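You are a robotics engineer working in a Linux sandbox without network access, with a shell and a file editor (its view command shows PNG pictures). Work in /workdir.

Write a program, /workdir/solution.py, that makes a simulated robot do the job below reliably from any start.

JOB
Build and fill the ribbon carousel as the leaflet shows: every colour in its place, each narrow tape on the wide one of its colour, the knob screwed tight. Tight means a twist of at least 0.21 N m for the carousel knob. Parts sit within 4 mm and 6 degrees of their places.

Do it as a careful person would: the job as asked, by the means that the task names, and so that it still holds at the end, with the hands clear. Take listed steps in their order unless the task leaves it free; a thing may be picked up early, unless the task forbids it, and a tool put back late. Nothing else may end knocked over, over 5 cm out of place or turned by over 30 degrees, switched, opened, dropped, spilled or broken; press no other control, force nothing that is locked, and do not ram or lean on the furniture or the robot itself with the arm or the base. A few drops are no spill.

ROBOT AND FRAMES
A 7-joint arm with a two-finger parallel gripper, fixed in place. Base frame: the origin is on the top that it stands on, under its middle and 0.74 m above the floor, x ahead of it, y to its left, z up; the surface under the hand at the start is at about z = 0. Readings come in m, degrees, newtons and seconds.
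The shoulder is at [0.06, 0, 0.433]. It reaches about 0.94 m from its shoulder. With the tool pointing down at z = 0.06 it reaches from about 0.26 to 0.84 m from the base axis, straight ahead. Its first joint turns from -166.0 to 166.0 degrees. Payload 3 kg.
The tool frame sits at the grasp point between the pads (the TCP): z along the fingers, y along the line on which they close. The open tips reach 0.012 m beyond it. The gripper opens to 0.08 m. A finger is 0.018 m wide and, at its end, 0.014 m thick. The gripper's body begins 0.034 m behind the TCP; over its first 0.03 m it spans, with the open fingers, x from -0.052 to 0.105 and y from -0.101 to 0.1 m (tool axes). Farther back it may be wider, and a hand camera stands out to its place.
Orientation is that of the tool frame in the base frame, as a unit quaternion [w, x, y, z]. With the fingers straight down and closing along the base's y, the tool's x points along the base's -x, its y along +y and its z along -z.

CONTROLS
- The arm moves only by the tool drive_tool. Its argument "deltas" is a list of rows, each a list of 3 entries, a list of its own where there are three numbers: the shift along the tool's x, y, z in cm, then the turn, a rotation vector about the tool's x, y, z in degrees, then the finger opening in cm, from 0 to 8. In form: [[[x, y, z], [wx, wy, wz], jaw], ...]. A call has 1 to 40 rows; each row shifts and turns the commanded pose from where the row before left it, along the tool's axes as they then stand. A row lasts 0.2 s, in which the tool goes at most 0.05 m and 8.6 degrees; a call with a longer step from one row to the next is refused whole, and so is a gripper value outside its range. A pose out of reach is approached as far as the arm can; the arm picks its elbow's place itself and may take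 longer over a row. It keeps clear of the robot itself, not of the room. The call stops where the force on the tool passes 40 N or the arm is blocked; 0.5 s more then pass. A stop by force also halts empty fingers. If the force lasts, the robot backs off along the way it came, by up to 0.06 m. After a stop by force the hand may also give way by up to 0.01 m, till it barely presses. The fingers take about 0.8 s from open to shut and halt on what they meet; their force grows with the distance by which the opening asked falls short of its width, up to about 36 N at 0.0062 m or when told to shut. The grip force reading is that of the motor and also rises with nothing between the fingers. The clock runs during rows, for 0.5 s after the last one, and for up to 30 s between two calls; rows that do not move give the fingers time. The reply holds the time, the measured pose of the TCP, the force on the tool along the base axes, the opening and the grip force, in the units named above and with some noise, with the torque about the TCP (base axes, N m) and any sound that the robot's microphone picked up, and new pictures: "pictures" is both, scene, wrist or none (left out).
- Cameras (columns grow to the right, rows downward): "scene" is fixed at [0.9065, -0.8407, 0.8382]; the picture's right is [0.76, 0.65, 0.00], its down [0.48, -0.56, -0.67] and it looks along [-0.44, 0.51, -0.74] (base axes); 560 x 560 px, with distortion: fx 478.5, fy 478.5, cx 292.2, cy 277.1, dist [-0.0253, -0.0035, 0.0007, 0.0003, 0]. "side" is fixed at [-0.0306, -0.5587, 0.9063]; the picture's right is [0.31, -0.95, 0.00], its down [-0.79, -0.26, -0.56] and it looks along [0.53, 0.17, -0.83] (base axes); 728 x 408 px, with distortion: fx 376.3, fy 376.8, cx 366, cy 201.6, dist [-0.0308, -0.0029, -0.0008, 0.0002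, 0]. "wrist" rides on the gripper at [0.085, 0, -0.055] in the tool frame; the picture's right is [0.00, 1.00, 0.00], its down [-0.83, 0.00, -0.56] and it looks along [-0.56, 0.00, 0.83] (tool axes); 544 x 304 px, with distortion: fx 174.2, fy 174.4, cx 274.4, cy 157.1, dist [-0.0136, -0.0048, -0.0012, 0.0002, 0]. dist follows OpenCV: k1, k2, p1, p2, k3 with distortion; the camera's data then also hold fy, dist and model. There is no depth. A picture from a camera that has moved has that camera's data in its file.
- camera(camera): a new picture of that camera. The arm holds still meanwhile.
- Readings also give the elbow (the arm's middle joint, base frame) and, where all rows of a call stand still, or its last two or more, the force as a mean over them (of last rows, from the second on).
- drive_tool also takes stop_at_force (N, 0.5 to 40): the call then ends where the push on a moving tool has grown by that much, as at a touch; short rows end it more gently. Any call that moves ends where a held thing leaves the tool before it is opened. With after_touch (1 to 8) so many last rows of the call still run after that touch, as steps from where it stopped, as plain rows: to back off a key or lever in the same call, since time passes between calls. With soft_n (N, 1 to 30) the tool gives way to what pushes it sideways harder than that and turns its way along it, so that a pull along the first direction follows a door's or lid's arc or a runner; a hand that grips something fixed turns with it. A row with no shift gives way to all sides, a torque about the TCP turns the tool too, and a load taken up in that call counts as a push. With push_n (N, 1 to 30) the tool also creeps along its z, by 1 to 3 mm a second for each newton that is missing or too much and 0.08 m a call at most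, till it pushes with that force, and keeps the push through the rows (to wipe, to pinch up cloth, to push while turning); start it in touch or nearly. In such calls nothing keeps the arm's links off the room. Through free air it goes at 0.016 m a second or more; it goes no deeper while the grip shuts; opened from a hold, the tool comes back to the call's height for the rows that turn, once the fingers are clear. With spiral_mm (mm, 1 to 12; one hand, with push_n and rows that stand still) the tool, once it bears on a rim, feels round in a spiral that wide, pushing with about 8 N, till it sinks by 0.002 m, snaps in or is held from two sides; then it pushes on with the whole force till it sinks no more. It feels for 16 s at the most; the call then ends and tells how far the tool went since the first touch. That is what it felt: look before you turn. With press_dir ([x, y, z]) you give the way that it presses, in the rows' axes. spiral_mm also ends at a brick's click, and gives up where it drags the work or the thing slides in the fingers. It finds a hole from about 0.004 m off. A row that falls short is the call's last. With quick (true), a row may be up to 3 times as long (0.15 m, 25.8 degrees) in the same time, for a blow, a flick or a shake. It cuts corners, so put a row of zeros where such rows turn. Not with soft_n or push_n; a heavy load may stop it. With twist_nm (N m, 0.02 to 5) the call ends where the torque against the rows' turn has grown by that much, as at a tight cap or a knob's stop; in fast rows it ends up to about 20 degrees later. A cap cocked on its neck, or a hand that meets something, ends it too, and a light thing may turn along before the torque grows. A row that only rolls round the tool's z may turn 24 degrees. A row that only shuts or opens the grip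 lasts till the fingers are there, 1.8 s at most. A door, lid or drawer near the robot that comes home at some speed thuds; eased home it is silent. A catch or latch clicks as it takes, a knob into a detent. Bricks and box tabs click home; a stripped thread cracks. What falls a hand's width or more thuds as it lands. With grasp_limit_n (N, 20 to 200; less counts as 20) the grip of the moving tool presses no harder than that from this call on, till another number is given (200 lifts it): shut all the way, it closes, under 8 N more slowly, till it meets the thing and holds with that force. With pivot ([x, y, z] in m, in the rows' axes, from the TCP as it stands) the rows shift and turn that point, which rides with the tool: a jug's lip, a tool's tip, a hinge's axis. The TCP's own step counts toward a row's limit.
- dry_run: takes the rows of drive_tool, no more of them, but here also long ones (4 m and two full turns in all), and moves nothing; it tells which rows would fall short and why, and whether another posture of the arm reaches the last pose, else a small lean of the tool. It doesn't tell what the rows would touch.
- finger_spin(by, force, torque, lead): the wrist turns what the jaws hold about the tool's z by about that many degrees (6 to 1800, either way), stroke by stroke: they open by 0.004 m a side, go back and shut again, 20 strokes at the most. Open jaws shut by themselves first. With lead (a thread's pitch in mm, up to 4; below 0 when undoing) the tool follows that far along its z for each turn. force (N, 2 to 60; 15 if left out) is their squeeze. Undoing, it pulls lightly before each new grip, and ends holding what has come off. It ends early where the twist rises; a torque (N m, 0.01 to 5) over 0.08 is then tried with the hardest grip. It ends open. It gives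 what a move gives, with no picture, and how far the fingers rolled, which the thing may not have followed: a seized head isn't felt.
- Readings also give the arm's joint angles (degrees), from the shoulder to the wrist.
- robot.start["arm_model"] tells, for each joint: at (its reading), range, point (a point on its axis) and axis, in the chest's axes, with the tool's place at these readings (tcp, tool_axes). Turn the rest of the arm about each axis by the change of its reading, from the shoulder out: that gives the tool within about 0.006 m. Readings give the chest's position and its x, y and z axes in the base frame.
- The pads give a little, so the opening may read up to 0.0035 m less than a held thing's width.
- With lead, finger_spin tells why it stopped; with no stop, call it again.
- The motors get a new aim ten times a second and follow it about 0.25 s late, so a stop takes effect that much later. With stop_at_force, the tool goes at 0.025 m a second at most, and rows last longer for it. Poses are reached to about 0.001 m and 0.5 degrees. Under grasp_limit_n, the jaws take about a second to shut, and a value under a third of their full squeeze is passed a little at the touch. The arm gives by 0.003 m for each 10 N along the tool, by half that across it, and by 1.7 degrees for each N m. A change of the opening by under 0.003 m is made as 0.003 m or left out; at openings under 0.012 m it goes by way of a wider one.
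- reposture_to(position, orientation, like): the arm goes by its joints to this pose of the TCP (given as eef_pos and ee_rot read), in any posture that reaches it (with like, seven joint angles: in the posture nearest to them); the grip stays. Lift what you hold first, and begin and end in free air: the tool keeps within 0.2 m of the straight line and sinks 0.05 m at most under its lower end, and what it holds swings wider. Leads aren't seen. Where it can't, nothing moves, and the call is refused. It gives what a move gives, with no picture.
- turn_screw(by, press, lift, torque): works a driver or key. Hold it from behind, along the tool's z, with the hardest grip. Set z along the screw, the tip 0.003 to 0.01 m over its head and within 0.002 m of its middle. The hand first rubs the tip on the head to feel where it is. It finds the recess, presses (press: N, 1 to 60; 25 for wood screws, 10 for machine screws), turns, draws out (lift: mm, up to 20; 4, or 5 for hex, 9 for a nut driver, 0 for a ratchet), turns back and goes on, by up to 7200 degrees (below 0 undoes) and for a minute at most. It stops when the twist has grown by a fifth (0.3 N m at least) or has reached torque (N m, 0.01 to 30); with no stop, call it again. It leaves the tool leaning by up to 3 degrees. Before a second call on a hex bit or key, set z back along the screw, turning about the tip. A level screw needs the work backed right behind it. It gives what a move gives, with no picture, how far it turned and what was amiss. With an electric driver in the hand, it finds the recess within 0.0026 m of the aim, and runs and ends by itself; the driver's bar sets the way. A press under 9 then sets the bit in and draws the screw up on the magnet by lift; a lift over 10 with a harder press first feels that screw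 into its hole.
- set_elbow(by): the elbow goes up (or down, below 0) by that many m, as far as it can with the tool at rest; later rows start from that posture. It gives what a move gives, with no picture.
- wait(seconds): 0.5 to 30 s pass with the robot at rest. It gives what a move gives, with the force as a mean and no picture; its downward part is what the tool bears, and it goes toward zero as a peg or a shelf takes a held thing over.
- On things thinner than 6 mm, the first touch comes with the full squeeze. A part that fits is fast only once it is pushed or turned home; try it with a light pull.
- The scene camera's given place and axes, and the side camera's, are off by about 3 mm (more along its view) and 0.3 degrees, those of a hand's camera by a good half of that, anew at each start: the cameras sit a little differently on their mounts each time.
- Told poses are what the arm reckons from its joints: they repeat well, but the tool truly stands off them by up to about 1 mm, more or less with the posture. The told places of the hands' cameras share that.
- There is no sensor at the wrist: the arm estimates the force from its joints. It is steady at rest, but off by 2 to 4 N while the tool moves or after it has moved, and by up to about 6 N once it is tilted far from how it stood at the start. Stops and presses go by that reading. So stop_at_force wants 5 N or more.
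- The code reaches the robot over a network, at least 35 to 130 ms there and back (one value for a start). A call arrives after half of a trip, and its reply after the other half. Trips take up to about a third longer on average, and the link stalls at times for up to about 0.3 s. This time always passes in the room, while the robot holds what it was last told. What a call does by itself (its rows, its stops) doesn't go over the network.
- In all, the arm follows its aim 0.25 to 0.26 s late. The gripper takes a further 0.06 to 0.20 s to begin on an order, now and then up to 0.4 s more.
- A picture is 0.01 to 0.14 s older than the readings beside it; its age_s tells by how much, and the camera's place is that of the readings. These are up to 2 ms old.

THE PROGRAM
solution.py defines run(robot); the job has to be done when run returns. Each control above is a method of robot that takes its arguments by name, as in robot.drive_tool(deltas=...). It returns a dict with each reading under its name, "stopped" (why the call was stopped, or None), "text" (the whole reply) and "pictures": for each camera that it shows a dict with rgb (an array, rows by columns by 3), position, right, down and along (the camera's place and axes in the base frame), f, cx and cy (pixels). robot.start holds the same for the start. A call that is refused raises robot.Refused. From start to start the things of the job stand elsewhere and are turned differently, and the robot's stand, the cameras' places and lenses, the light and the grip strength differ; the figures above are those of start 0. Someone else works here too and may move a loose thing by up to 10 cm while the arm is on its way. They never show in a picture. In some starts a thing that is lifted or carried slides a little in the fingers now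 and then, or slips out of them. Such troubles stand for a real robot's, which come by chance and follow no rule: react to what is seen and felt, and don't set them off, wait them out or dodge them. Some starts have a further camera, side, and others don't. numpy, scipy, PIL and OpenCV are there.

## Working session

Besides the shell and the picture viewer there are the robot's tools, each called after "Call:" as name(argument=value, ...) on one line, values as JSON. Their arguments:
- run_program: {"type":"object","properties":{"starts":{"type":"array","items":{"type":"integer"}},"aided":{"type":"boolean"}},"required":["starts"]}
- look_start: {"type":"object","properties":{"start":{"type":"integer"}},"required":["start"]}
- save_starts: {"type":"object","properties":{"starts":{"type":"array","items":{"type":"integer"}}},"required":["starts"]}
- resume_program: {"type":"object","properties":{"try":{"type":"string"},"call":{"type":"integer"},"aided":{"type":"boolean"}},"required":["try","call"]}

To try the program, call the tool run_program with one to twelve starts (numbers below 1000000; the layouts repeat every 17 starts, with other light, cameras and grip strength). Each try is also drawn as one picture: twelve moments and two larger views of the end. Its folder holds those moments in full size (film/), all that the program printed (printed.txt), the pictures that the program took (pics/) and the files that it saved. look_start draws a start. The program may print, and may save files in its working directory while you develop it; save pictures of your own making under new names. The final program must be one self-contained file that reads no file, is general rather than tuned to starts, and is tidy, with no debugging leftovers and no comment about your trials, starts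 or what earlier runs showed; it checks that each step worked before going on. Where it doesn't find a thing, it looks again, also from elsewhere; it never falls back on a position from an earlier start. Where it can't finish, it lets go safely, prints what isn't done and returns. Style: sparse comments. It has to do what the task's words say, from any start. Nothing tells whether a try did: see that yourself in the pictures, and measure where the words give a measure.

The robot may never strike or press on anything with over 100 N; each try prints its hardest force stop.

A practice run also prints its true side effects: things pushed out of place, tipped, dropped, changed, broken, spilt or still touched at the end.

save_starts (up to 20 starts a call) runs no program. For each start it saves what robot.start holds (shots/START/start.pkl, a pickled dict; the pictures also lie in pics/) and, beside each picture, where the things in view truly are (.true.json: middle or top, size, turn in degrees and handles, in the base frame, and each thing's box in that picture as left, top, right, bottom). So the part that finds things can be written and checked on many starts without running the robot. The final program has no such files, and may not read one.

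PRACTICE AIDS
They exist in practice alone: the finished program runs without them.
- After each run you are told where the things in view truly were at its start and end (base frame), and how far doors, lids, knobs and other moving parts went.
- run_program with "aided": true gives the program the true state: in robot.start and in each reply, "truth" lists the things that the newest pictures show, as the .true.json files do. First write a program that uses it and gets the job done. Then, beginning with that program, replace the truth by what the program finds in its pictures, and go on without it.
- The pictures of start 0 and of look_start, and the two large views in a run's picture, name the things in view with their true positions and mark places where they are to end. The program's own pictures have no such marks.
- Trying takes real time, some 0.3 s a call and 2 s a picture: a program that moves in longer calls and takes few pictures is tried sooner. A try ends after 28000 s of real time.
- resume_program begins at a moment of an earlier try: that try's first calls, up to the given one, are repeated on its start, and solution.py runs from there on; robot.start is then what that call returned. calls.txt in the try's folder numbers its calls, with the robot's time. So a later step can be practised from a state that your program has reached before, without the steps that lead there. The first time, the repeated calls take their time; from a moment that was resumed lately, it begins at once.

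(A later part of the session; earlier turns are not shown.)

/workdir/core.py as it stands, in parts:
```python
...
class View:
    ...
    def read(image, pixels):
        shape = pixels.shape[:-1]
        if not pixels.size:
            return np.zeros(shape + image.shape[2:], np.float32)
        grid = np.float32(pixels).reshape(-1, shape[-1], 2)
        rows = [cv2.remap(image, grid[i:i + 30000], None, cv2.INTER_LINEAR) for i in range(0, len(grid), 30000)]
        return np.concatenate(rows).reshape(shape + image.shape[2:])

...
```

View /workdir/view/b.png

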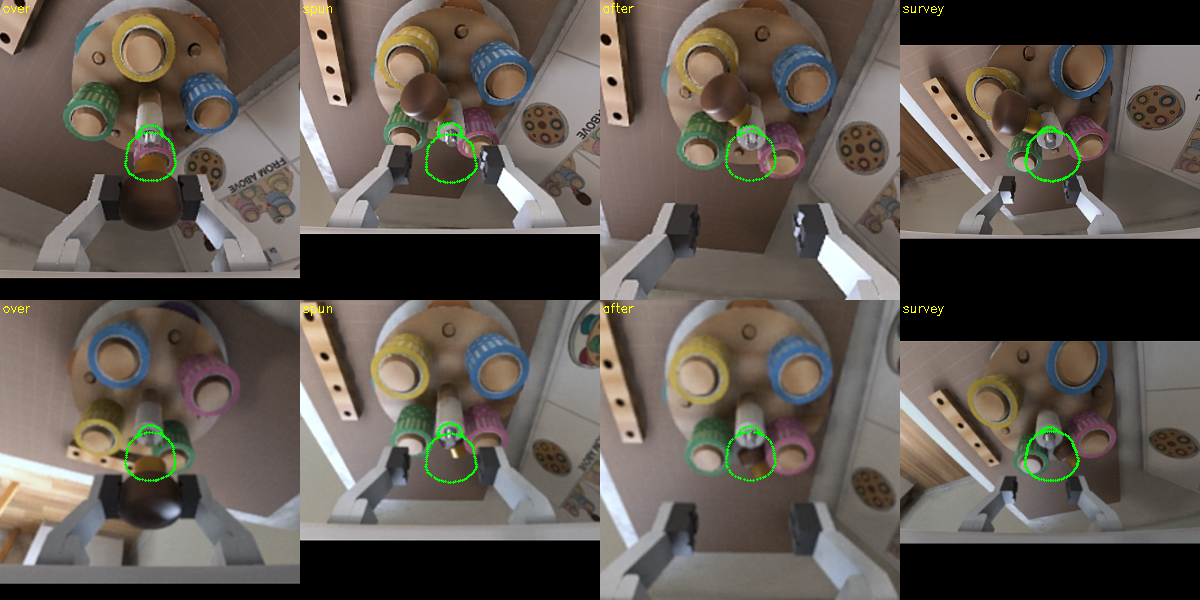

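```bash
cd /workdir && cat > t44.py <<'EOF'
import glob,re
for f in sorted(glob.glob('runs/0[23]*/log.txt')):
    s=open(f).read()
    if '== knob' not in s: continue
    s=s[s.index('== knob'):]
    if '  spin' not in s: continue
    a=s[:s.index('  spin')]; a=a[a.rindex(' berth'):]
    q=re.findall(r'route.*\[(.*)\]\n',a)[-1].split(',')[-1]
    g=re.findall(r'gap (\[.*\])',a); held=re.findall(r'held \S+ (\[.*?\])',a)
    fo=re.findall(r'force (\S+)',s)[0]
    sp=re.findall(r'  spin (.*)\n  spun (\S+ \S+ \S+)',s)[0]
    print(f[5:16],'q7',q,'F',fo,g[0],'spiral' if 'spiral' in a else '-',g[-1] if 'spiral' in a else '',sp[0][-34:].strip(),sp[1])
EOF
python3 t44.py; tail -n +1 runs/037_start70/calls.txt | sed -n 338,350p
```

```text
020_start0/ q7  -180.0 F 36.4 [-0.37, -0.06, 8.61] -  N fingers rolled: 720.0 strokes: 5 False 0.635 5.556
021_start10 q7  -62.0 F 44.1 [-0.15, 0.25, 12.32] -  ] fingers rolled: 720.0 strokes: 5 False 0.614 5.394
021_start11 q7  -121.0 F 21.3 [1.25, -0.73, 8.26] -  ] fingers rolled: 720.0 strokes: 5 False 0.607 5.488
021_start12 q7  33.0 F 29.7 [-0.14, -0.21, 12.12] -  N fingers rolled: 720.0 strokes: 6 False 0.687 5.952
021_start6/ q7  46.0 F 30.4 [-0.49, 0.43, 8.55] -  N fingers rolled: 720.0 strokes: 6 False 0.534 5.271
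021_start8/ q7  58.0 F 38.6 [0.07, 0.31, 9.67] -  ] fingers rolled: 720.0 strokes: 5 False 0.564 0.195
023_start19 q7  55.0 F 36.3 [0.17, -0.44, 6.72] -  ] fingers rolled: 720.0 strokes: 6 False 0.659 5.411
024_start17 q7  -79.0 F 34.2 [0.17, -0.41, 11.58] spiral [-0.23, -1.11, 8.08] ] fingers rolled: 720.0 strokes: 5 False 0.663 5.521
024_start18 q7  -92.0 F 24.7 [0.33, 0.16, 12.14] spiral [-1.37, 0.76, 8.44] ] fingers rolled: 720.0 strokes: 5 False 0.599 5.559
024_start20 q7  55.0 F 29.8 [-0.11, -0.1, 11.32] spiral [-0.91, -0.7, 8.12] ] fingers rolled: 720.0 strokes: 6 False 0.532 5.368
024_start30 q7  -91.0 F 34.2 [-0.48, -0.08, 8.28] -  ] fingers rolled: 720.0 strokes: 5 False 0.571 5.488
024_start32 q7  -167.0 F 33.9 [0.83, -0.14, 8.45] -  ] fingers rolled: 720.0 strokes: 5 False 0.582 5.47
024_start33 q7  63.0 F 22.2 [-0.09, 0.14, 11.29] spiral [-0.19, -1.06, 7.59] ] fingers rolled: 720.0 strokes: 5 False 0.578 5.218
025_start21 q7  -185.0 F 22.8 [-0.57, -0.3, 9.08] -  1 fingers rolled: 720.0 strokes: 5 False 0.619 5.964
025_start26 q7  -119.0 F 38.6 [-0.01, -0.16, 10.3] -  ] fingers rolled: 720.0 strokes: 5 False 0.56 5.967
026_start35 q7  -3.0 F 41.2 [0.46, 0.12, 11.66] spiral [-0.54, 0.72, 8.66] N fingers rolled: 720.0 strokes: 6 False 0.513 5.92
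026_start36 q7  -136.0 F 43.1 [0.91, 0.32, 8.43] -  ] fingers rolled: 720.0 strokes: 5 False 0.463 5.486
026_start37 q7  55.0 F 30.8 [-0.03, -0.49, 12.52] spiral [-0.93, 1.41, 8.92] ] fingers rolled: 720.0 strokes: 6 False 0.534 6.201
026_start39 q7  91.0 F 41.4 [0.93, -0.46, 11.64] spiral [-0.57, 0.64, 7.74] ] fingers rolled: 720.0 strokes: 5 False 0.567 5.064
027_start40 q7  90.0 F 23.8 [-0.58, -0.39, 11.37] spiral [1.62, 0.71, 7.27] ] fingers rolled: 720.0 strokes: 5 False 0.574 5.236
027_start41 q7  61.0 F 37.9 [0.13, -0.1, 12.06] spiral [-1.17, 0.8, 8.66] ] fingers rolled: 720.0 strokes: 5 False 0.446 5.711
027_start42 q7  86.0 F 24.9 [0.74, 0.15, 11.95] spiral [-1.46, 0.25, 8.45] N fingers rolled: 720.0 strokes: 5 False 0.5 5.976
027_start43 q7  44.0 F 44.6 [0.37, 0.34, 12.39] spiral [-1.73, -0.06, 8.79] ] fingers rolled: 720.0 strokes: 6 False 0.498 5.662
027_start51 q7  -158.0 F 29.0 [0.37, 0.04, 7.69] -  ] fingers rolled: 720.0 strokes: 5 False 0.431 5.041
027_start55 q7  -11.0 F 20.9 [0.55, -0.03, 11.32] spiral [-1.25, 0.97, 8.52] ] fingers rolled: 720.0 strokes: 6 False 0.506 5.842
031_start44 q7  8.0 F 19.9 [-0.02, -0.65, 11.52] spiral [-0.12, 1.15, 7.72] ] fingers rolled: 720.0 strokes: 6 False 0.588 5.18
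031_start45 q7  -31.0 F 42.2 [0.37, -0.17, 11.93] spiral [-1.53, -0.77, 8.63] ] fingers rolled: 720.0 strokes: 5 False 0.528 5.617
031_start46 q7  63.0 F 36.4 [0.07, -0.74, 7.57] -  ] fingers rolled: 720.0 strokes: 5 False 0.512 5.102
031_start47 q7  -121.0 F 28.9 [0.52, 0.02, 7.87] -  ] fingers rolled: 720.0 strokes: 5 False 0.485 5.135
031_start48 q7  86.0 F 28.7 [0.22, 0.59, 11.66] spiral [0.02, 1.09, 8.36] ] fingers rolled: 720.0 strokes: 5 False 0.618 5.531
031_start49 q7  61.0 F 19.9 [-0.47, 0.19, 8.42] -  ] fingers rolled: 720.0 strokes: 5 False 0.54 5.814
031_start50 q7  61.0 F 25.6 [0.26, -0.09, 11.71] spiral [-0.54, -0.89, 8.21] ] fingers rolled: 720.0 strokes: 5 False 0.456 5.996
035_start52 q7  -53.0 F 32.7 [-0.16, 0.74, 7.93] -  ] fingers rolled: 720.0 strokes: 5 False 0.522 4.934
035_start54 q7  58.0 F 42.3 [-0.01, 0.23, 12.48] spiral [-2.01, 0.13, 8.98] ] fingers rolled: 720.0 strokes: 6 False 0.464 5.303
035_start56 q7  30.0 F 28.1 [0.77, -1.17, 7.75] -  ] fingers rolled: 720.0 strokes: 6 False 0.455 5.208
035_start57 q7  46.0 F 19.8 [0.38, 0.72, 8.22] -  ] fingers rolled: 720.0 strokes: 6 False 0.51 5.289
035_start59 q7  58.0 F 20.5 [-0.21, -0.22, 7.28] -  ] fingers rolled: 720.0 strokes: 5 False 0.471 4.766
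035_start60 q7  87.0 F 21.1 [0.05, 0.26, 11.98] spiral [0.25, 1.56, 8.08] ] fingers rolled: 720.0 strokes: 5 False 0.473 5.981
035_start61 q7  -3.0 F 36.2 [-0.03, 0.18, 11.59] spiral [-0.33, 0.78, 8.49] ] fingers rolled: 720.0 strokes: 6 False 0.609 6.148
035_start62 q7  -92.0 F 33.3 [-0.3, -0.65, 12.37] spiral [-1.9, -0.75, 8.87] ] fingers rolled: 720.0 strokes: 5 False 0.492 5.522
035_start63 q7  -47.0 F 26.9 [0.06, 0.36, 11.72] spiral [-1.44, -0.94, 8.02] ] fingers rolled: 720.0 strokes: 5 False 0.507 5.566
035_start65 q7  88.0 F 30.0 [0.56, 0.49, 11.04] spiral [-0.24, 0.99, 9.24] ] fingers rolled: 720.0 strokes: 5 False 0.517 6.102
037_start64 q7  10.0 F 22.0 [0.62, -0.52, 12.36] spiral [-2.28, 0.88, 8.96] ] fingers rolled: 720.0 strokes: 6 False 0.621 5.852
037_start66 q7  11.0 F 29.3 [-0.77, -0.66, 8.63] -  ] fingers rolled: 720.0 strokes: 6 False 0.6 5.837
037_start68 q7  -146.0 F 40.9 [-0.35, 0.75, 7.85] -  ] fingers rolled: 720.0 strokes: 5 False 0.49 4.874
037_start69 q7  -3.0 F 34.4 [0.8, -0.54, 11.33] spiral [-0.4, 1.26, 7.83] ] fingers rolled: 720.0 strokes: 6 False 0.629 4.831
037_start70 q7  -68.0 F 42.8 [-0.62, 0.04, 9.88] -  stopped: the grip shut on nothing True 0.043 9.861
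037_start71 q7  86.0 F 36.7 [0.32, 0.37, 11.11] spiral [-0.98, 0.17, 8.31] ] fingers rolled: 720.0 strokes: 5 False 0.466 5.099
037_start72 q7  -103.0 F 33.3 [-0.93, -0.16, 8.44] -  ] fingers rolled: 720.0 strokes: 5 False 0.602 5.675
037_start73 q7  91.0 F 44.4 [0.26, -0.47, 12.06] spiral [0.36, 1.23, 8.56] ] fingers rolled: 720.0 strokes: 5 False 0.501 5.649
037_start74 q7  38.0 F 40.2 [-1.04, 0.12, 8.68] -  ] fingers rolled: 720.0 strokes: 6 False 0.498 5.705
037_start75 q7  37.0 F 29.9 [-0.18, -0.1, 8.56] -  stopped: the grip shut on nothing True 0.12 11.838
037_start76 q7  99.0 F 38.9 [-0.79, 0.74, 8.58] -  ] fingers rolled: 720.0 strokes: 5 False 0.546 5.712
338 573.9 s drive_tool
339 575.4 s drive_tool
340 576.9 s drive_tool
341 579.5 s reposture_to
342 580.9 s reposture_to
343 581.0 s camera
344 583.3 s drive_tool
345 584.8 s drive_tool
346 610.3 s finger_spin
347 611.5 s drive_tool
348 611.6 s camera
349 612.7 s drive_tool
350 613.7 s drive_tool
```

```bash
cd /workdir; wc -l src/*.py; cat build.sh; cat src/d_arm.py
```

```text
   242 src/a_head.py
   308 src/b_see.py
   374 src/c_world.py
   169 src/d_arm.py
   346 src/e_plan.py
   457 src/f_job.py
   118 src/z_debug.py
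  2014 total
#!/bin/bash
cd /workdir; cat src/*.py > core.py; [ "$1" = "-n" ] || cp core.py solution.py; python3 -m py_compile core.py

# ---------------------------------------------------------------- the arm

DOWN = np.diag([-1.0, 1.0, -1.0])
SKEW = np.array([np.cross(np.eye(3), axis) for axis in np.eye(3)])


def tool_down(place, heading):
    """The tool pointing straight down, its camera toward the heading."""
    return Pose(place, turn(Z * (heading + 180)) @ DOWN)


class Chain:
    """The arm's joints, from the model that the robot gives of itself. Angles are in degrees."""

    def __init__(self, start):
        model = start["arm_model"]
        chest = Pose(start["chest position"], np.array(start["chest axes"]).T)
        u, _, v = np.linalg.svd(np.array(model["tool_axes"]).T)
        self.tool = chest @ Pose(model["tcp"], u @ v)
        self.at = np.array(model["at"], float)
        self.low, self.high = np.array(model["range"], float).T
        self.points, self.axes = chest(model["point"]), unit(np.array(model["axis"]) @ chest.R.T)
        self.skew = np.tensordot(self.axes, SKEW, 1)
        self.shoulder, elbow, self.wrist = self.points[1], self.points[3], self.tool.local(self.points[5])
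        self.reach = np.linalg.norm(elbow - self.shoulder) + np.linalg.norm(self.points[5] - elbow)

    def forward(self, joints):
        """The tool's pose, and a point and the direction of each joint's axis."""
        a = np.radians(joints - self.at)[:, None, None]
        turns = np.eye(3) + np.sin(a) * self.skew + (1 - np.cos(a)) * (self.skew @ self.skew)
        R, p, points, axes = np.eye(3), np.zeros(3), [], []
        for point, axis, spin in zip(self.points, self.axes, turns):
            points.append(R @ point + p)
            axes.append(R @ axis)
            R = R @ spin
            p = points[-1] - R @ point
        return Pose(p, R) @ self.tool, np.array(points), np.array(axes)

    def strain(self, joints):
        """How awkward a posture is: near a limit, stretched out, or with the elbow to one side."""
        room = np.minimum(joints - self.low, self.high - joints)
        return float(np.sum(ramp(room, 20, 0) ** 2) + ramp(joints[3], 55, 30) ** 2
                     + (joints[2] / 60) ** 2 + (joints[4] / 120) ** 2)

    def solve(self, pose, seed=None):
        """Joint angles for a pose of the tool, or None."""
        out = pose(Z * self.wrist[2]) - self.shoulder
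        along, across = out @ pose.axis, np.linalg.norm(np.cross(out, pose.axis))
        if math.hypot(along, across - np.hypot(*self.wrist[:2])) > self.reach - MM:
            return None
        if seed is not None:
            return self.descend(pose, seed)
        stretch = ramp(np.hypot(*out[:2]), 0.25, 0.8)
        rolls = (bearing(out) - bearing(-pose.R[:, 0])) % 360 - np.array([0, 360])
        slack = 20 + angle(pose.axis, -Z)
        found = [self.descend(pose, np.array([bearing(out), 10 + 55 * stretch, 0, 155 - 85 * stretch, 0, 15 + 30 * stretch, roll]))
                 for roll in rolls if self.low[6] - slack < roll < self.high[6] + slack]
        return min((joints for joints in found if joints is not None), key=self.strain, default=None)

    def descend(self, pose, seed):
        low, high = self.low + (5, 5, 5, 28, 5, 5, 7), self.high - (5, 5, 5, 2, 5, 5, 7)
        joints = np.clip(seed, low, high)
        for _ in range(25):
            tool, points, axes = self.forward(joints)
            error = np.r_[pose.p - tool.p, 0.2 * np.radians(rotvec(pose.R @ tool.R.T))]
            if np.linalg.norm(error) < 0.2 * MM:
                return joints
            J = np.radians(np.c_[np.cross(axes, tool.p - points), 0.2 * axes].T)
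            ease = np.array([1, 1, 0.1, 1, 0.3, 1, 1])
            for _ in range(2):
                step = ease * (J.T @ np.linalg.solve((J * ease) @ J.T + 1e-9 * np.eye(6), error))
                ease = np.where((joints + step < low) & (joints <= low) | (joints + step > high) & (joints >= high),
                                1e-6, ease)
            joints = np.clip(joints + step * min(1, 25 / np.abs(step).max()), low, high)
        return None


class Arm:
    """Drives the robot and keeps track of the pose that it was last told."""

    def __init__(self, robot):
        self.robot, self.chain = robot, Chain(robot.start)
        self.note(robot.start)
        self.aim, self.jaw = self.pose, self.opening
        self.lens = self.pose.inverse() @ View(robot.start["pictures"]["wrist"]).told
        self.mount, self.gain = Pose(), np.ones(3)

    def note(self, reply):
        self.pose = Pose(reply["eef_pos"], Rotation.from_quat(np.roll(reply["ee_rot"], -1)).as_matrix())
        self.joints, self.opening = np.array(reply["joint angles"], float), reply["opening"]
        return reply

    def at(self, pose, shift=4 * MM, spin=3):
        return alike(self.pose, pose, shift, spin)

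    def call(self, control, **arguments):
        try:
            return self.note(getattr(self.robot, control)(**arguments))
        except self.robot.Refused as refusal:
            debug("refused", refusal)
            raise Trouble(f"{control} was refused: {refusal}") from refusal

    def drive(self, rows, **options):
        deltas = [[[*map(float, shift * 100)], [*map(float, spin)], self.jaw * 100] for shift, spin in rows]
        return self.call("drive_tool", deltas=deltas, **options)

    def move(self, *goals, pace=0.03, **options):
        """Straight lines through the goals; true if the last was reached."""
        rows, here = [], self.aim
        for goal in goals:
            shift, spin = goal.p - here.p, rotvec(here.R.T @ goal.R)
            count = 1 + int(max(np.linalg.norm(shift) / pace, np.linalg.norm(spin) / 8))
            rows += [(shift @ here.R @ turn(spin * i / count) / count, spin / count) for i in range(count)]
            start, here = here, goal
        reply = self.drive(rows, **options)
        if not reply["stopped"] and self.at(here, 8 * MM):
            self.aim = here.shifted((self.pose.p - here.p) * (0.25 if self.at(here, 2.5 * MM) else 1))
            if not self.at(here, 2.5 * MM): debug("   OFF", (self.pose.p - here.p) * 1000)
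            return True
        if "as much as" not in (reply["stopped"] or ""): debug("   SHORT", (self.pose.p - here.p) * 1000, reply["stopped"], self.joints.round(), reply["text"][-300:] if not reply["stopped"] else "")
        way = unit(here.p - start.p)
        on_line = Pose(start.p + way * (way @ (self.pose.p - start.p)), here.R)
        self.aim = on_line if self.at(on_line, 2.5 * MM) else self.pose
        return False

    def swing_to(self, pose, joints):
        """Goes by the joints to a pose in a given posture; true if it got there."""
        try:
            reply = self.call("reposture_to", position=pose.p.tolist(), like=joints.tolist(),
                              orientation=np.roll(Rotation.from_matrix(pose.R).as_quat(), 1).tolist())
        except Trouble:
            return False
        self.aim = pose if self.at(pose) else self.pose
        return self.at(pose) and not reply["stopped"]

    def feel_in(self, force):
        """Presses down and feels round for the way in."""
        reply = self.drive([(np.zeros(3), np.zeros(3))] * 2, push_n=force, spiral_mm=3, press_dir=(-Z @ self.aim.R).tolist())
        debug("  spiral", reply["stopped"])
        self.aim = self.pose

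    def grip(self, opening, **options):
        self.jaw = float(np.clip(opening, 0, 0.08))
        reply = self.drive([(np.zeros(3), np.zeros(3))], **options)
        if not opening: debug("  force", reply["finger_force"])

    def spin(self, by, lead):
        """Turns what is between the fingers, stroke by stroke; true if it resisted."""
        reply = self.call("finger_spin", by=by, force=15, torque=0.2, lead=lead)
        debug("  spin", reply["stopped"], reply["text"][-60:].replace("\n", " "))
        self.aim, self.jaw = self.pose, self.opening if by > 0 else 0.0
        return bool(reply["stopped"])

    def wring(self, torque):
        """Grips, turns clockwise by one stroke and opens again; true if the twist rose by the torque."""
        start, opening = self.aim, self.jaw
        self.grip(0, grasp_limit_n=25)
        reply = self.drive([(np.zeros(3), Z * 2.0)] * 12, **({"twist_nm": float(torque)} if torque else {}))
        debug("  wring", torque, reply["stopped"], reply["ft_torque"], reply["finger_force"])
        self.aim = self.pose
        self.grip(opening, grasp_limit_n=200)
        self.move(start)
        return bool(reply["stopped"])

    def look(self):
        view = View(self.robot.camera(camera="wrist")["pictures"]["wrist"])
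        view.hand = Hand(view.told @ self.lens.inverse(), self.opening)
        return view.correct(self.mount, self.gain)
```

```bash
cd /workdir; cat src/f_job.py
```

```text
# ---------------------------------------------------------------- the job

THREAD = 0.0085
PITCH = 1.25
TIGHT = 0.21


class Job:
    def __init__(self, robot):
        self.robot, self.arm, self.bench = robot, Arm(robot), Bench()
        self.planner = Planner(self.bench, self.arm)
        self.held = self.origin = None

    def travel(self, plan):
        """Goes to where a plan begins. A way that fails is retraced, and its goal shunned from then on."""
        arm = self.arm
        if plan is None:
            raise Trouble("no pose of the arm serves")
        route = self.planner.route(plan.joints, self.held) or []
        poses = [arm.chain.forward(joints)[0] for joints in route[:-1]] + [plan.ready]
        debug("route", len(route), np.array([p.p for p in poses]).round(3).tolist(), plan.joints.round())
        for pose, joints in zip(poses, route):
            before = arm.pose, arm.joints
            arrived = arm.swing_to(pose, joints)
            self.check_hold()
            if not arrived:
                arm.swing_to(*before)
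                break
        if not (route and arm.at(plan.ready)):
            self.planner.shunned.append(plan.ready)
            raise Trouble("the arm did not get through")

    def check_hold(self):
        if self.held and self.arm.opening < self.held.width - 0.005:
            raise Trouble(f"the {self.held.part.name} left the fingers")

    def view_from(self, place, heading):
        for _ in range(3):
            try:
                self.travel(self.planner.vantage(place, heading))
                break
            except Trouble:
                self.arm.move(self.arm.aim.shifted(Z * 0.03), stop_at_force=10)
        return self.arm.look()

    def find_kit(self):
        """Finds the base, the mat and the leaflet, swinging the arm out of the way if it hides them."""
        arm, pictures = self.arm, self.robot.start["pictures"]
        azimuth = bearing(arm.pose.p - arm.chain.shoulder)
        for heading in (azimuth, 0, -55, 55, None):
            for view in map(View, pictures.values()):
                if self.bench.find_base(view):
                    self.bench.find_leaflet([view])
                    return
            if heading is not None:
                arm.move(arm.aim.shifted(Z * (0.45 - arm.aim.p[2])))
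                pose = tool_down(turn(Z * heading) @ (0.45, 0, 0.45), heading + 180)
                arm.swing_to(pose, arm.chain.solve(pose))
                pictures = {name: self.robot.camera(camera=name)["pictures"][name] for name in pictures}
        raise Trouble("the carousel's base is not to be seen")

    def calibrate(self):
        """Looks at the base from three sides, which tells its place and how the wrist camera sits."""
        arm, bench = self.arm, self.bench
        azimuth = bearing(bench.base.p - arm.chain.shoulder)
        rough, views = bench.base, []
        for side in (110, -150, -30):
            views.append(self.view_from(bench.base.p + Z * 0.19, azimuth + side))
            _, pose = best(scan(BASE, None, [bench.base], views[-1:], 0.045, 0.003), bench.base)
            bench.base = level(fit(BASE, pose, views[-1:], UPRIGHT))
        arm.mount, bench.base = calibrate(BASE, bench.base, views)
        arm.gain = bench.white_balance([view.correct(arm.mount, arm.gain) for view in views])
        views = [view.correct(arm.mount, arm.gain) for view in views]
        bench.mat, bench.leaflet = (pose.shifted((bench.base.p - rough.p) * (1, 1, 0)) for pose in (bench.mat, bench.leaflet))
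        debug("calibrated", arm.mount.p * 1000, rotvec(arm.mount.R), bench.base.p, (bench.base.p - rough.p) * 1000,
              [round(rate(BASE, None, bench.base, [v]), 2) for v in views], arm.gain)
        return views

    def survey(self, close=False):
        """Pictures of the whole mat; the close ones look from its other side."""
        mat = self.bench.mat
        if close:
            return [self.view_from(mat((x, y, 0.16)), bearing(mat.R[:, 1]))
                    for y, way in ((-0.17, 1), (0.0, -1)) for x in way * span(0.37, 0.18)]
        return [self.view_from(mat((x, -0.13, 0.22)), bearing(-mat.R[:, 1])) for x in (-0.24, 0, 0.24)]

    def look_around(self, place):
        """Pictures of a place from three sides."""
        azimuth = bearing(place - self.arm.chain.shoulder)
        height = 0.14 + self.bench.floor(place) / 2
        return [self.view_from(np.r_[place[:2], height], azimuth + side) for side in (190, 80, -30)]

    def search(self, part, views):
        """Looks for a part that isn't where it was: in the views at hand, around its last place, then everywhere."""
        bench = self.bench
        if part.last is not None and not part.racked:
            if views:
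                bench.share_out([part], views, GOOD, part.last)
            if part.pose is None:
                views = self.look_around(part.last)
                keep_survey(views, self, part)
                bench.share_out([part], views, 0.4, part.last, toppled=True)
        for close in (False, True):
            if part.pose is None:
                views = views + self.survey(close)
                keep_survey(views, self, part)
                if part.racked:
                    bench.find_rack(views)
                else:
                    bench.share_out([part], views, FAINT if close else CLEAR, toppled=True)
        if part.pose is None:
            part.blanks = []
            raise Trouble(f"the {part.name} is not to be seen")

    def pick(self, part):
        """Takes a part and lifts it clear. It is looked at from two heights, lest it has been moved."""
        arm, bench = self.arm, self.bench
        plan, views = None, []
        for _ in range(10):
            if part.pose is None:
                self.search(part, views)
                views = []
            plan = self.planner.grasp(part, plan and plan.tool)
            if plan is None:
                raise HemmedIn(f"no way to take the {part.name}")
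            debug(" grasp", part.name, plan.cost, plan.tool.axis.round(2), bearing(plan.tool.R[:, 0]))
            jaw = in_hand(part, plan.tool).width + PLAY
            if abs(arm.jaw - jaw) > MM:
                arm.grip(jaw)
            if not views or not arm.at(plan.ready, 0.012, 15):
                self.travel(plan)
                views = [arm.look()]
                keep(part, "far", views[-1], self)
                bench.refit(part, views)
                if part.pose:
                    bench.review(part, views)
                    bench.tell_twins(part, views)
                else:
                    part.miss()
                    self.planner.shunned.append(plan.ready)
                continue
            before = part.pose(part.shape.middle)
            self.approach(plan, plan.tool.shifted(-plan.tool.axis * 0.03))
            views = [arm.look()]
            keep(part, "near", views[-1], self)
            bench.refit(part, views, 0.006)
            if part.pose and np.linalg.norm(part.pose(part.shape.middle) - before) < 0.004:
                tool = plan.tool.shifted(part.pose(part.shape.middle) - before)
                self.approach(plan, tool.shifted(-tool.axis * 0.022), tool)
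                self.origin = plan._replace(tool=tool, target=part.pose)
                return self.close_on(part, tool)
            arm.move(plan.ready)
            views = [arm.look()]
            if part.pose:
                bench.refit(part, views)
            else:
                self.planner.shunned.append(plan.ready)
        raise Trouble(f"the {part.name} does not keep still")

    def go(self, *goals, **options):
        arrived = self.arm.move(*goals, **options)
        self.check_hold()
        if not arrived:
            raise Trouble("the hand was held up")

    def approach(self, plan, *goals):
        if not (self.arm.move(*goals, stop_at_force=8) or self.arm.at(goals[-1], 2.5 * MM)):
            self.planner.shunned.append(plan.ready)
            raise Trouble("the hand was held up")

    def close_on(self, part, tool):
        arm = self.arm
        self.held = in_hand(part, arm.pose)
        arm.grip(0)
        debug("  closed", arm.opening, part.width, self.held.pose.p * 1000)
        if abs(arm.opening - self.held.width + 0.001) > 0.004:
            self.held, part.racked = None, False
            part.miss()
            raise Trouble(f"the fingers did not close on the {part.name}")
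        if part.shape is KNOB and self.bench.over_seat(part, part.pose.p, 0.003):
            return
        cloud = self.bench.cloud(part)
        pin = cloud[np.linalg.norm((cloud - part.pose.p)[:, :2], axis=1) < part.shape.radius + 0.004, 2]
        rise = 0.012 + max(pin.max(initial=0) - part.pose.p[2], 0)
        part.pose, part.racked = None, False
        self.go(tool.shifted(Z * rise), tool.shifted(Z * rise - tool.axis * max(STAND_OFF - rise, 0.002)))
        mishap(self, part)

    def sight_held(self, view):
        """Measures how the held part sits in the fingers; it may have slid down or, more rarely, swung."""
        part, tool = self.held.part, view.hand.pose
        shape, before = part.shape, tool @ self.held.pose
        paint = part.paint if shape is DOWEL else None
        guesses = []
        for slide, pitch in lattice(np.arange(0, 0.025, 0.0015), (0, -10, 10, -20, 20)):
            pose = (tool @ Pose(R=turn(Y * pitch)) @ self.held.pose).shifted(-Z * slide)
            doubt = 0.03 * (slide > 0) + slide + abs(pitch) * (0.012 if shape is DOWEL else 0.005)
            guesses.append((view.match(shape, paint, pose, blur=1.0)[0][0] - doubt, doubt, pose))
        found = []
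        for _, doubt, pose in [(0, 0, before)] + sorted(guesses, key=lambda item: -item[0])[:3]:
            slack = Slack((0.3, 0.2, 3) if doubt else (1, 0.2, 0.4), (0.1, 0.5, 1 if shape is DECK else 0.01), tool.R)
            pose = fit(shape, pose, [view], slack, reaches=(4, 3, 2, 1.5, 1.5))
            found.append(((rate(shape, paint, pose, [view]) or 0.0) - doubt, pose))
        score, pose = best(found)
        debug("  held", score, (pose(shape.middle) - before(shape.middle)) @ tool.R * 1000, rotvec(pose.R @ before.R.T) @ tool.R)
        if score > FAINT:
            self.held = Held(part, tool.inverse() @ pose)

    def sight_carousel(self, view):
        """Finds the carousel again, near its last place or farther off; true if it was seen."""
        bench = self.bench
        others = [(self.held.part.shape, view.hand.pose @ self.held.pose)] if self.held else []
        shape = bench.carousel()

        def tried(pose):
            pose = level(fit(shape, pose, [view], Slack((2, 2, 0.01), (0.01, 0.01, 0.5)), others))
            return rate(shape, None, pose, [view], others) or 0.0, pose

        score, pose = tried(bench.base)
        if score < FAIR:
            guesses = [Pose(bench.base.p + shift, turn(Z * spin) @ bench.base.R)
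                       for shift in lattice(span(0.11, 0.035), span(0.11, 0.035), [0.0]) for spin in (-24, -12, 0, 12, 24)]
            found = scan(shape, None, guesses, [view], 0.018, 0.002, others)[:4]
            found = [tried(tried(guess)[1]) for _, guess in found]
            score, pose = best([(score, pose)] + [item for item in found if item[0] > max(FAIR, score + 0.1)])
        debug("  base", score, (pose.p - bench.base.p) * 1000, rotvec(pose.R @ bench.base.R.T)[2])
        if score > FAINT:
            bench.base = pose
        return score > FAINT

    def hover(self, part):
        """Brings the held part over its seat; gives the plan that seats it, or None if there is none."""
        arm, bench = self.arm, self.bench
        plan = None
        for _ in range(5):
            first = plan is None
            plan = self.planner.berth(self.held, bench.seat(part), part.entry, plan and plan.tool)
            if plan is None:
                return None
            if not first and arm.at(plan.ready, 0.008, 6):
                return plan
            debug(" berth", plan.cost, bearing(plan.tool.R[:, 0]))
            self.travel(plan)
            view = arm.look()
            keep(part, "over", view, self)
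            self.sight_held(view)
            if part.shape is not DECK and not self.sight_carousel(view):
                raise Trouble("the carousel is not to be seen")
        raise Trouble(f"the {part.name} does not keep still in the fingers")

    def lower(self, part, tool):
        """Lowers the held part, feeling for the way on wherever it bears early; true if it is on its pin or in its hole."""
        arm = self.arm
        rest, play = (THREAD, 0.002) if part.shape is KNOB else (fall(self.held), 0.004)
        self.go(tool.shifted(Z * (part.entry + 0.006)))
        for _ in range(4):
            arm.move(arm.aim.shifted(Z * (tool.p[2] + rest - 0.003 - arm.aim.p[2])), pace=0.003, stop_at_force=7)
            self.check_hold()
            gap = arm.pose.p[2] - tool.p[2]
            debug("  gap", (arm.pose.p - tool.p) * 1000, rest * 1000)
            if gap > rest + play:
                arm.feel_in(2 if part.shape is DECK else 8)
                self.check_hold()
            if not rest + play < arm.pose.p[2] - tool.p[2] < gap - 0.002:
                break
        debug("  gap", (arm.pose.p - tool.p) * 1000, rest * 1000)
        return arm.pose.p[2] - tool.p[2] < max(part.entry - 0.005, rest + 0.005)

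    def let_go(self, opening):
        self.held = None
        self.arm.grip(opening)
        self.go(self.arm.aim.shifted(Z * 0.05))

    def mount(self, part):
        """Puts the held part in its place, or on the mat if it can't go there from this hold."""
        if part.pose:
            # The knob was taken on its rod and may be on its thread, so it was not lifted.
            return self.finish(part, self.arm.aim.shifted(self.bench.seat(part).p - part.pose.p))
        for _ in range(3):
            plan = self.hover(part)
            if plan is None:
                break
            if self.lower(part, plan.tool):
                return self.finish(part, plan.tool)
            self.planner.shunned.append(plan.ready)
            self.go(self.arm.aim.shifted(Z * 0.015))
        self.park()

    def finish(self, part, tool):
        part.pose, part.last = None, self.bench.seat(part).p
        if part.shape is KNOB:
            self.screw(part, tool)
        self.let_go(part.width + 0.008)
        self.inspect(part)

    def inspect(self, part):
        """Sees whether a part that was let go sits on its seat; in doubt, from several sides."""
        bench, view = self.bench, self.arm.look()
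        keep(part, "after", view, self)
        if part.shape is not DECK:
            self.sight_carousel(view)
        seat = bench.seat(part)
        score, pose = bench.on_pin(part, [view])
        debug("  after", score, (pose.p - seat.p) * 1000, angle(pose.axis, Z))
        if score < FAIR or np.linalg.norm(pose.p - seat.p) > 0.0035:
            views = self.look_around(seat.p)
            keep_survey(views, self, part)
            score, pose = bench.on_pin(part, views)
            debug("  after", score, (pose.p - seat.p) * 1000, angle(pose.axis, Z))
        part.mounted = score > CLEAR and np.linalg.norm(pose.p - seat.p) < 0.0035 and part.tight
        part.pose, part.last = pose if score > CLEAR and not part.mounted else None, seat.p

    def park(self):
        """Puts the held part on a free spot of the mat, or else back where it was."""
        arm, part = self.arm, self.held.part
        plan = self.planner.parking(self.held) or self.origin
        self.travel(plan)
        self.sight_held(arm.look())
        floor, lowest = (pose(part.shape.skin)[:, 2].min() for pose in (plan.target, plan.tool @ self.held.pose))
        tool = plan.tool.shifted(Z * (floor - lowest))
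        self.approach(plan, tool.shifted(Z * 0.008))
        arm.move(tool.shifted(-Z * 0.001), pace=0.003, stop_at_force=6)
        self.check_hold()
        part.pose = plan.target
        self.let_go(self.held.width + PLAY)

    def screw(self, knob, tool):
        """Runs the knob down its thread and tightens it; `tool` holds it when it is down."""
        arm, bench = self.arm, self.bench
        self.held, turning = None, 720
        for _ in range(10):
            resisted = arm.spin(turning, math.copysign(PITCH, turning))
            if turning < 0:
                turning = 720
                continue
            arm.grip(knob.width + PLAY)
            view = arm.look()
            keep(knob, "spun", view, self)
            score, pose = bench.on_pin(knob, [view])
            height = (pose.p - bench.seat(knob).p)[2]
            debug("  spun", resisted, score, height * 1000, arm.pose.p - tool.p)
            if score < FAINT:
                raise Trouble("the knob has not taken its thread")
            self.go(Pose((*arm.pose.p[:2], tool.p[2] + height), arm.pose.R))
            if resisted and height < 0.003:
                break
            turning = -540 if resisted else 720
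        else:
            raise Trouble("the knob does not run down its thread")
        # The arm recoils from a twist stop, so the last stroke has none: there the limited grip slips instead.
        knob.tight = any(arm.wring(torque) for torque in TIGHT * np.array([1.3, 1.15, 1.05, 1.05]))
        debug("  tight", knob.tight)
        arm.wring(None)

    def recover(self, part):
        """Backs off after a mishap. A part that is still held stays so; else the scene is looked at anew."""
        arm = self.arm
        if self.held:
            part = self.held.part
            if arm.opening > self.held.width - 0.005:
                arm.move(arm.aim.shifted(Z * 0.02))
                return
            part.last = (arm.pose @ self.held.pose)(part.shape.middle)
        self.held = None
        arm.grip(max(arm.opening, part.width + PLAY))
        arm.move(arm.aim.shifted(-arm.aim.axis * 0.05))
        if part.pose:
            self.bench.refit(part, [arm.look()])
        elif part.last is not None and self.bench.over_seat(part, part.last, 0.03):
            self.inspect(part)

    def make_room(self, part):
        """Moves a neighbour away from a part, if it is the neighbours that keep the hand from it; true if so."""
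        gaps = {other: np.linalg.norm(other.pose.p - part.pose.p) - other.shape.radius
                for other in self.bench.parts if other.pose and other is not part and not (other.racked or other.mounted)}
        others = sorted((other for other in gaps if gaps[other] < 0.1), key=gaps.get)
        if others and self.planner.grasp(part, despite=others):
            for other in filter(self.planner.grasp, others):
                self.pick(other)
                self.park()
                return True
        return False

    def doubt(self, part):
        """Looks well at a part that can't be taken; unless it is plain to see, it is sought anew."""
        bench, views = self.bench, self.look_around(part.pose.p)
        bench.refit(part, views)
        if part.pose and not part.racked and (rate(part.shape, part.paint, part.pose, views, bench.things(part)) or 0) < GOOD:
            part.miss()

    def fit_part(self, part, patient):
        """Mounts a part, beginning anew after each mishap. One that is hemmed in waits for its turn, if patient."""
        for _ in range(6):
            try:
                if self.held and self.held.part is not part:
                    self.park()
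                try:
                    if not self.held:
                        checkpoint(self, part.name)
                        self.pick(part)
                    self.mount(part)
                except HemmedIn:
                    debug("HEMMED", part.name, part.pose.p, part.pose.axis)
                    if patient:
                        return
                    if not self.make_room(part):
                        self.doubt(part)
            except Trouble as trouble:
                print(f"{part.name}: {trouble}; trying again")
                debug("TROUBLE", trouble, self.arm.pose.p, self.arm.opening)
                self.recover(part)
            if part.mounted:
                return

    def build(self):
        if not resume(self):
            self.find_kit()
            views = self.calibrate() + self.survey()
            keep_survey(views, self)
            self.bench.find_mat(views)
            self.bench.find_leaflet(views)
            if not self.bench.take_stock(views, 0.4):
                views += self.survey(close=True)
                keep_survey(views, self)
                self.bench.take_stock(views, FAINT)
        for step in [list(parts) for _, parts in groupby(self.bench.parts, lambda part: part.shape)]:
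            if step[0].name == STOP_AFTER: return debug("halt")
            for patient in (True, False, False):
                for part in step:
                    if not part.mounted:
                        self.fit_part(part, patient)
            if not all(part.mounted for part in step):
                raise Trouble("a step of the leaflet could not be finished")

    def withdraw(self):
        """Sets down what is still held and lifts the hand clear."""
        arm = self.arm
        if self.held:
            try:
                self.park()
            except Trouble:
                arm.move(arm.aim.shifted(-Z * arm.aim.p[2]), stop_at_force=6)
                arm.grip(arm.opening + 0.01)
        arm.move(arm.aim.shifted(Z * 0.06))


def run(robot):
    job = Job(robot := Counted(robot))
    try:
        job.build()
    except Trouble as trouble:
        print(f"Stopped: {trouble}.")
    checkpoint(job, "end")
    job.withdraw()
    undone = [part.name for part in job.bench.parts if not part.mounted]
    print(f"Not done: {', '.join(undone)}." if undone else "The carousel is built and its knob is tight.")
```

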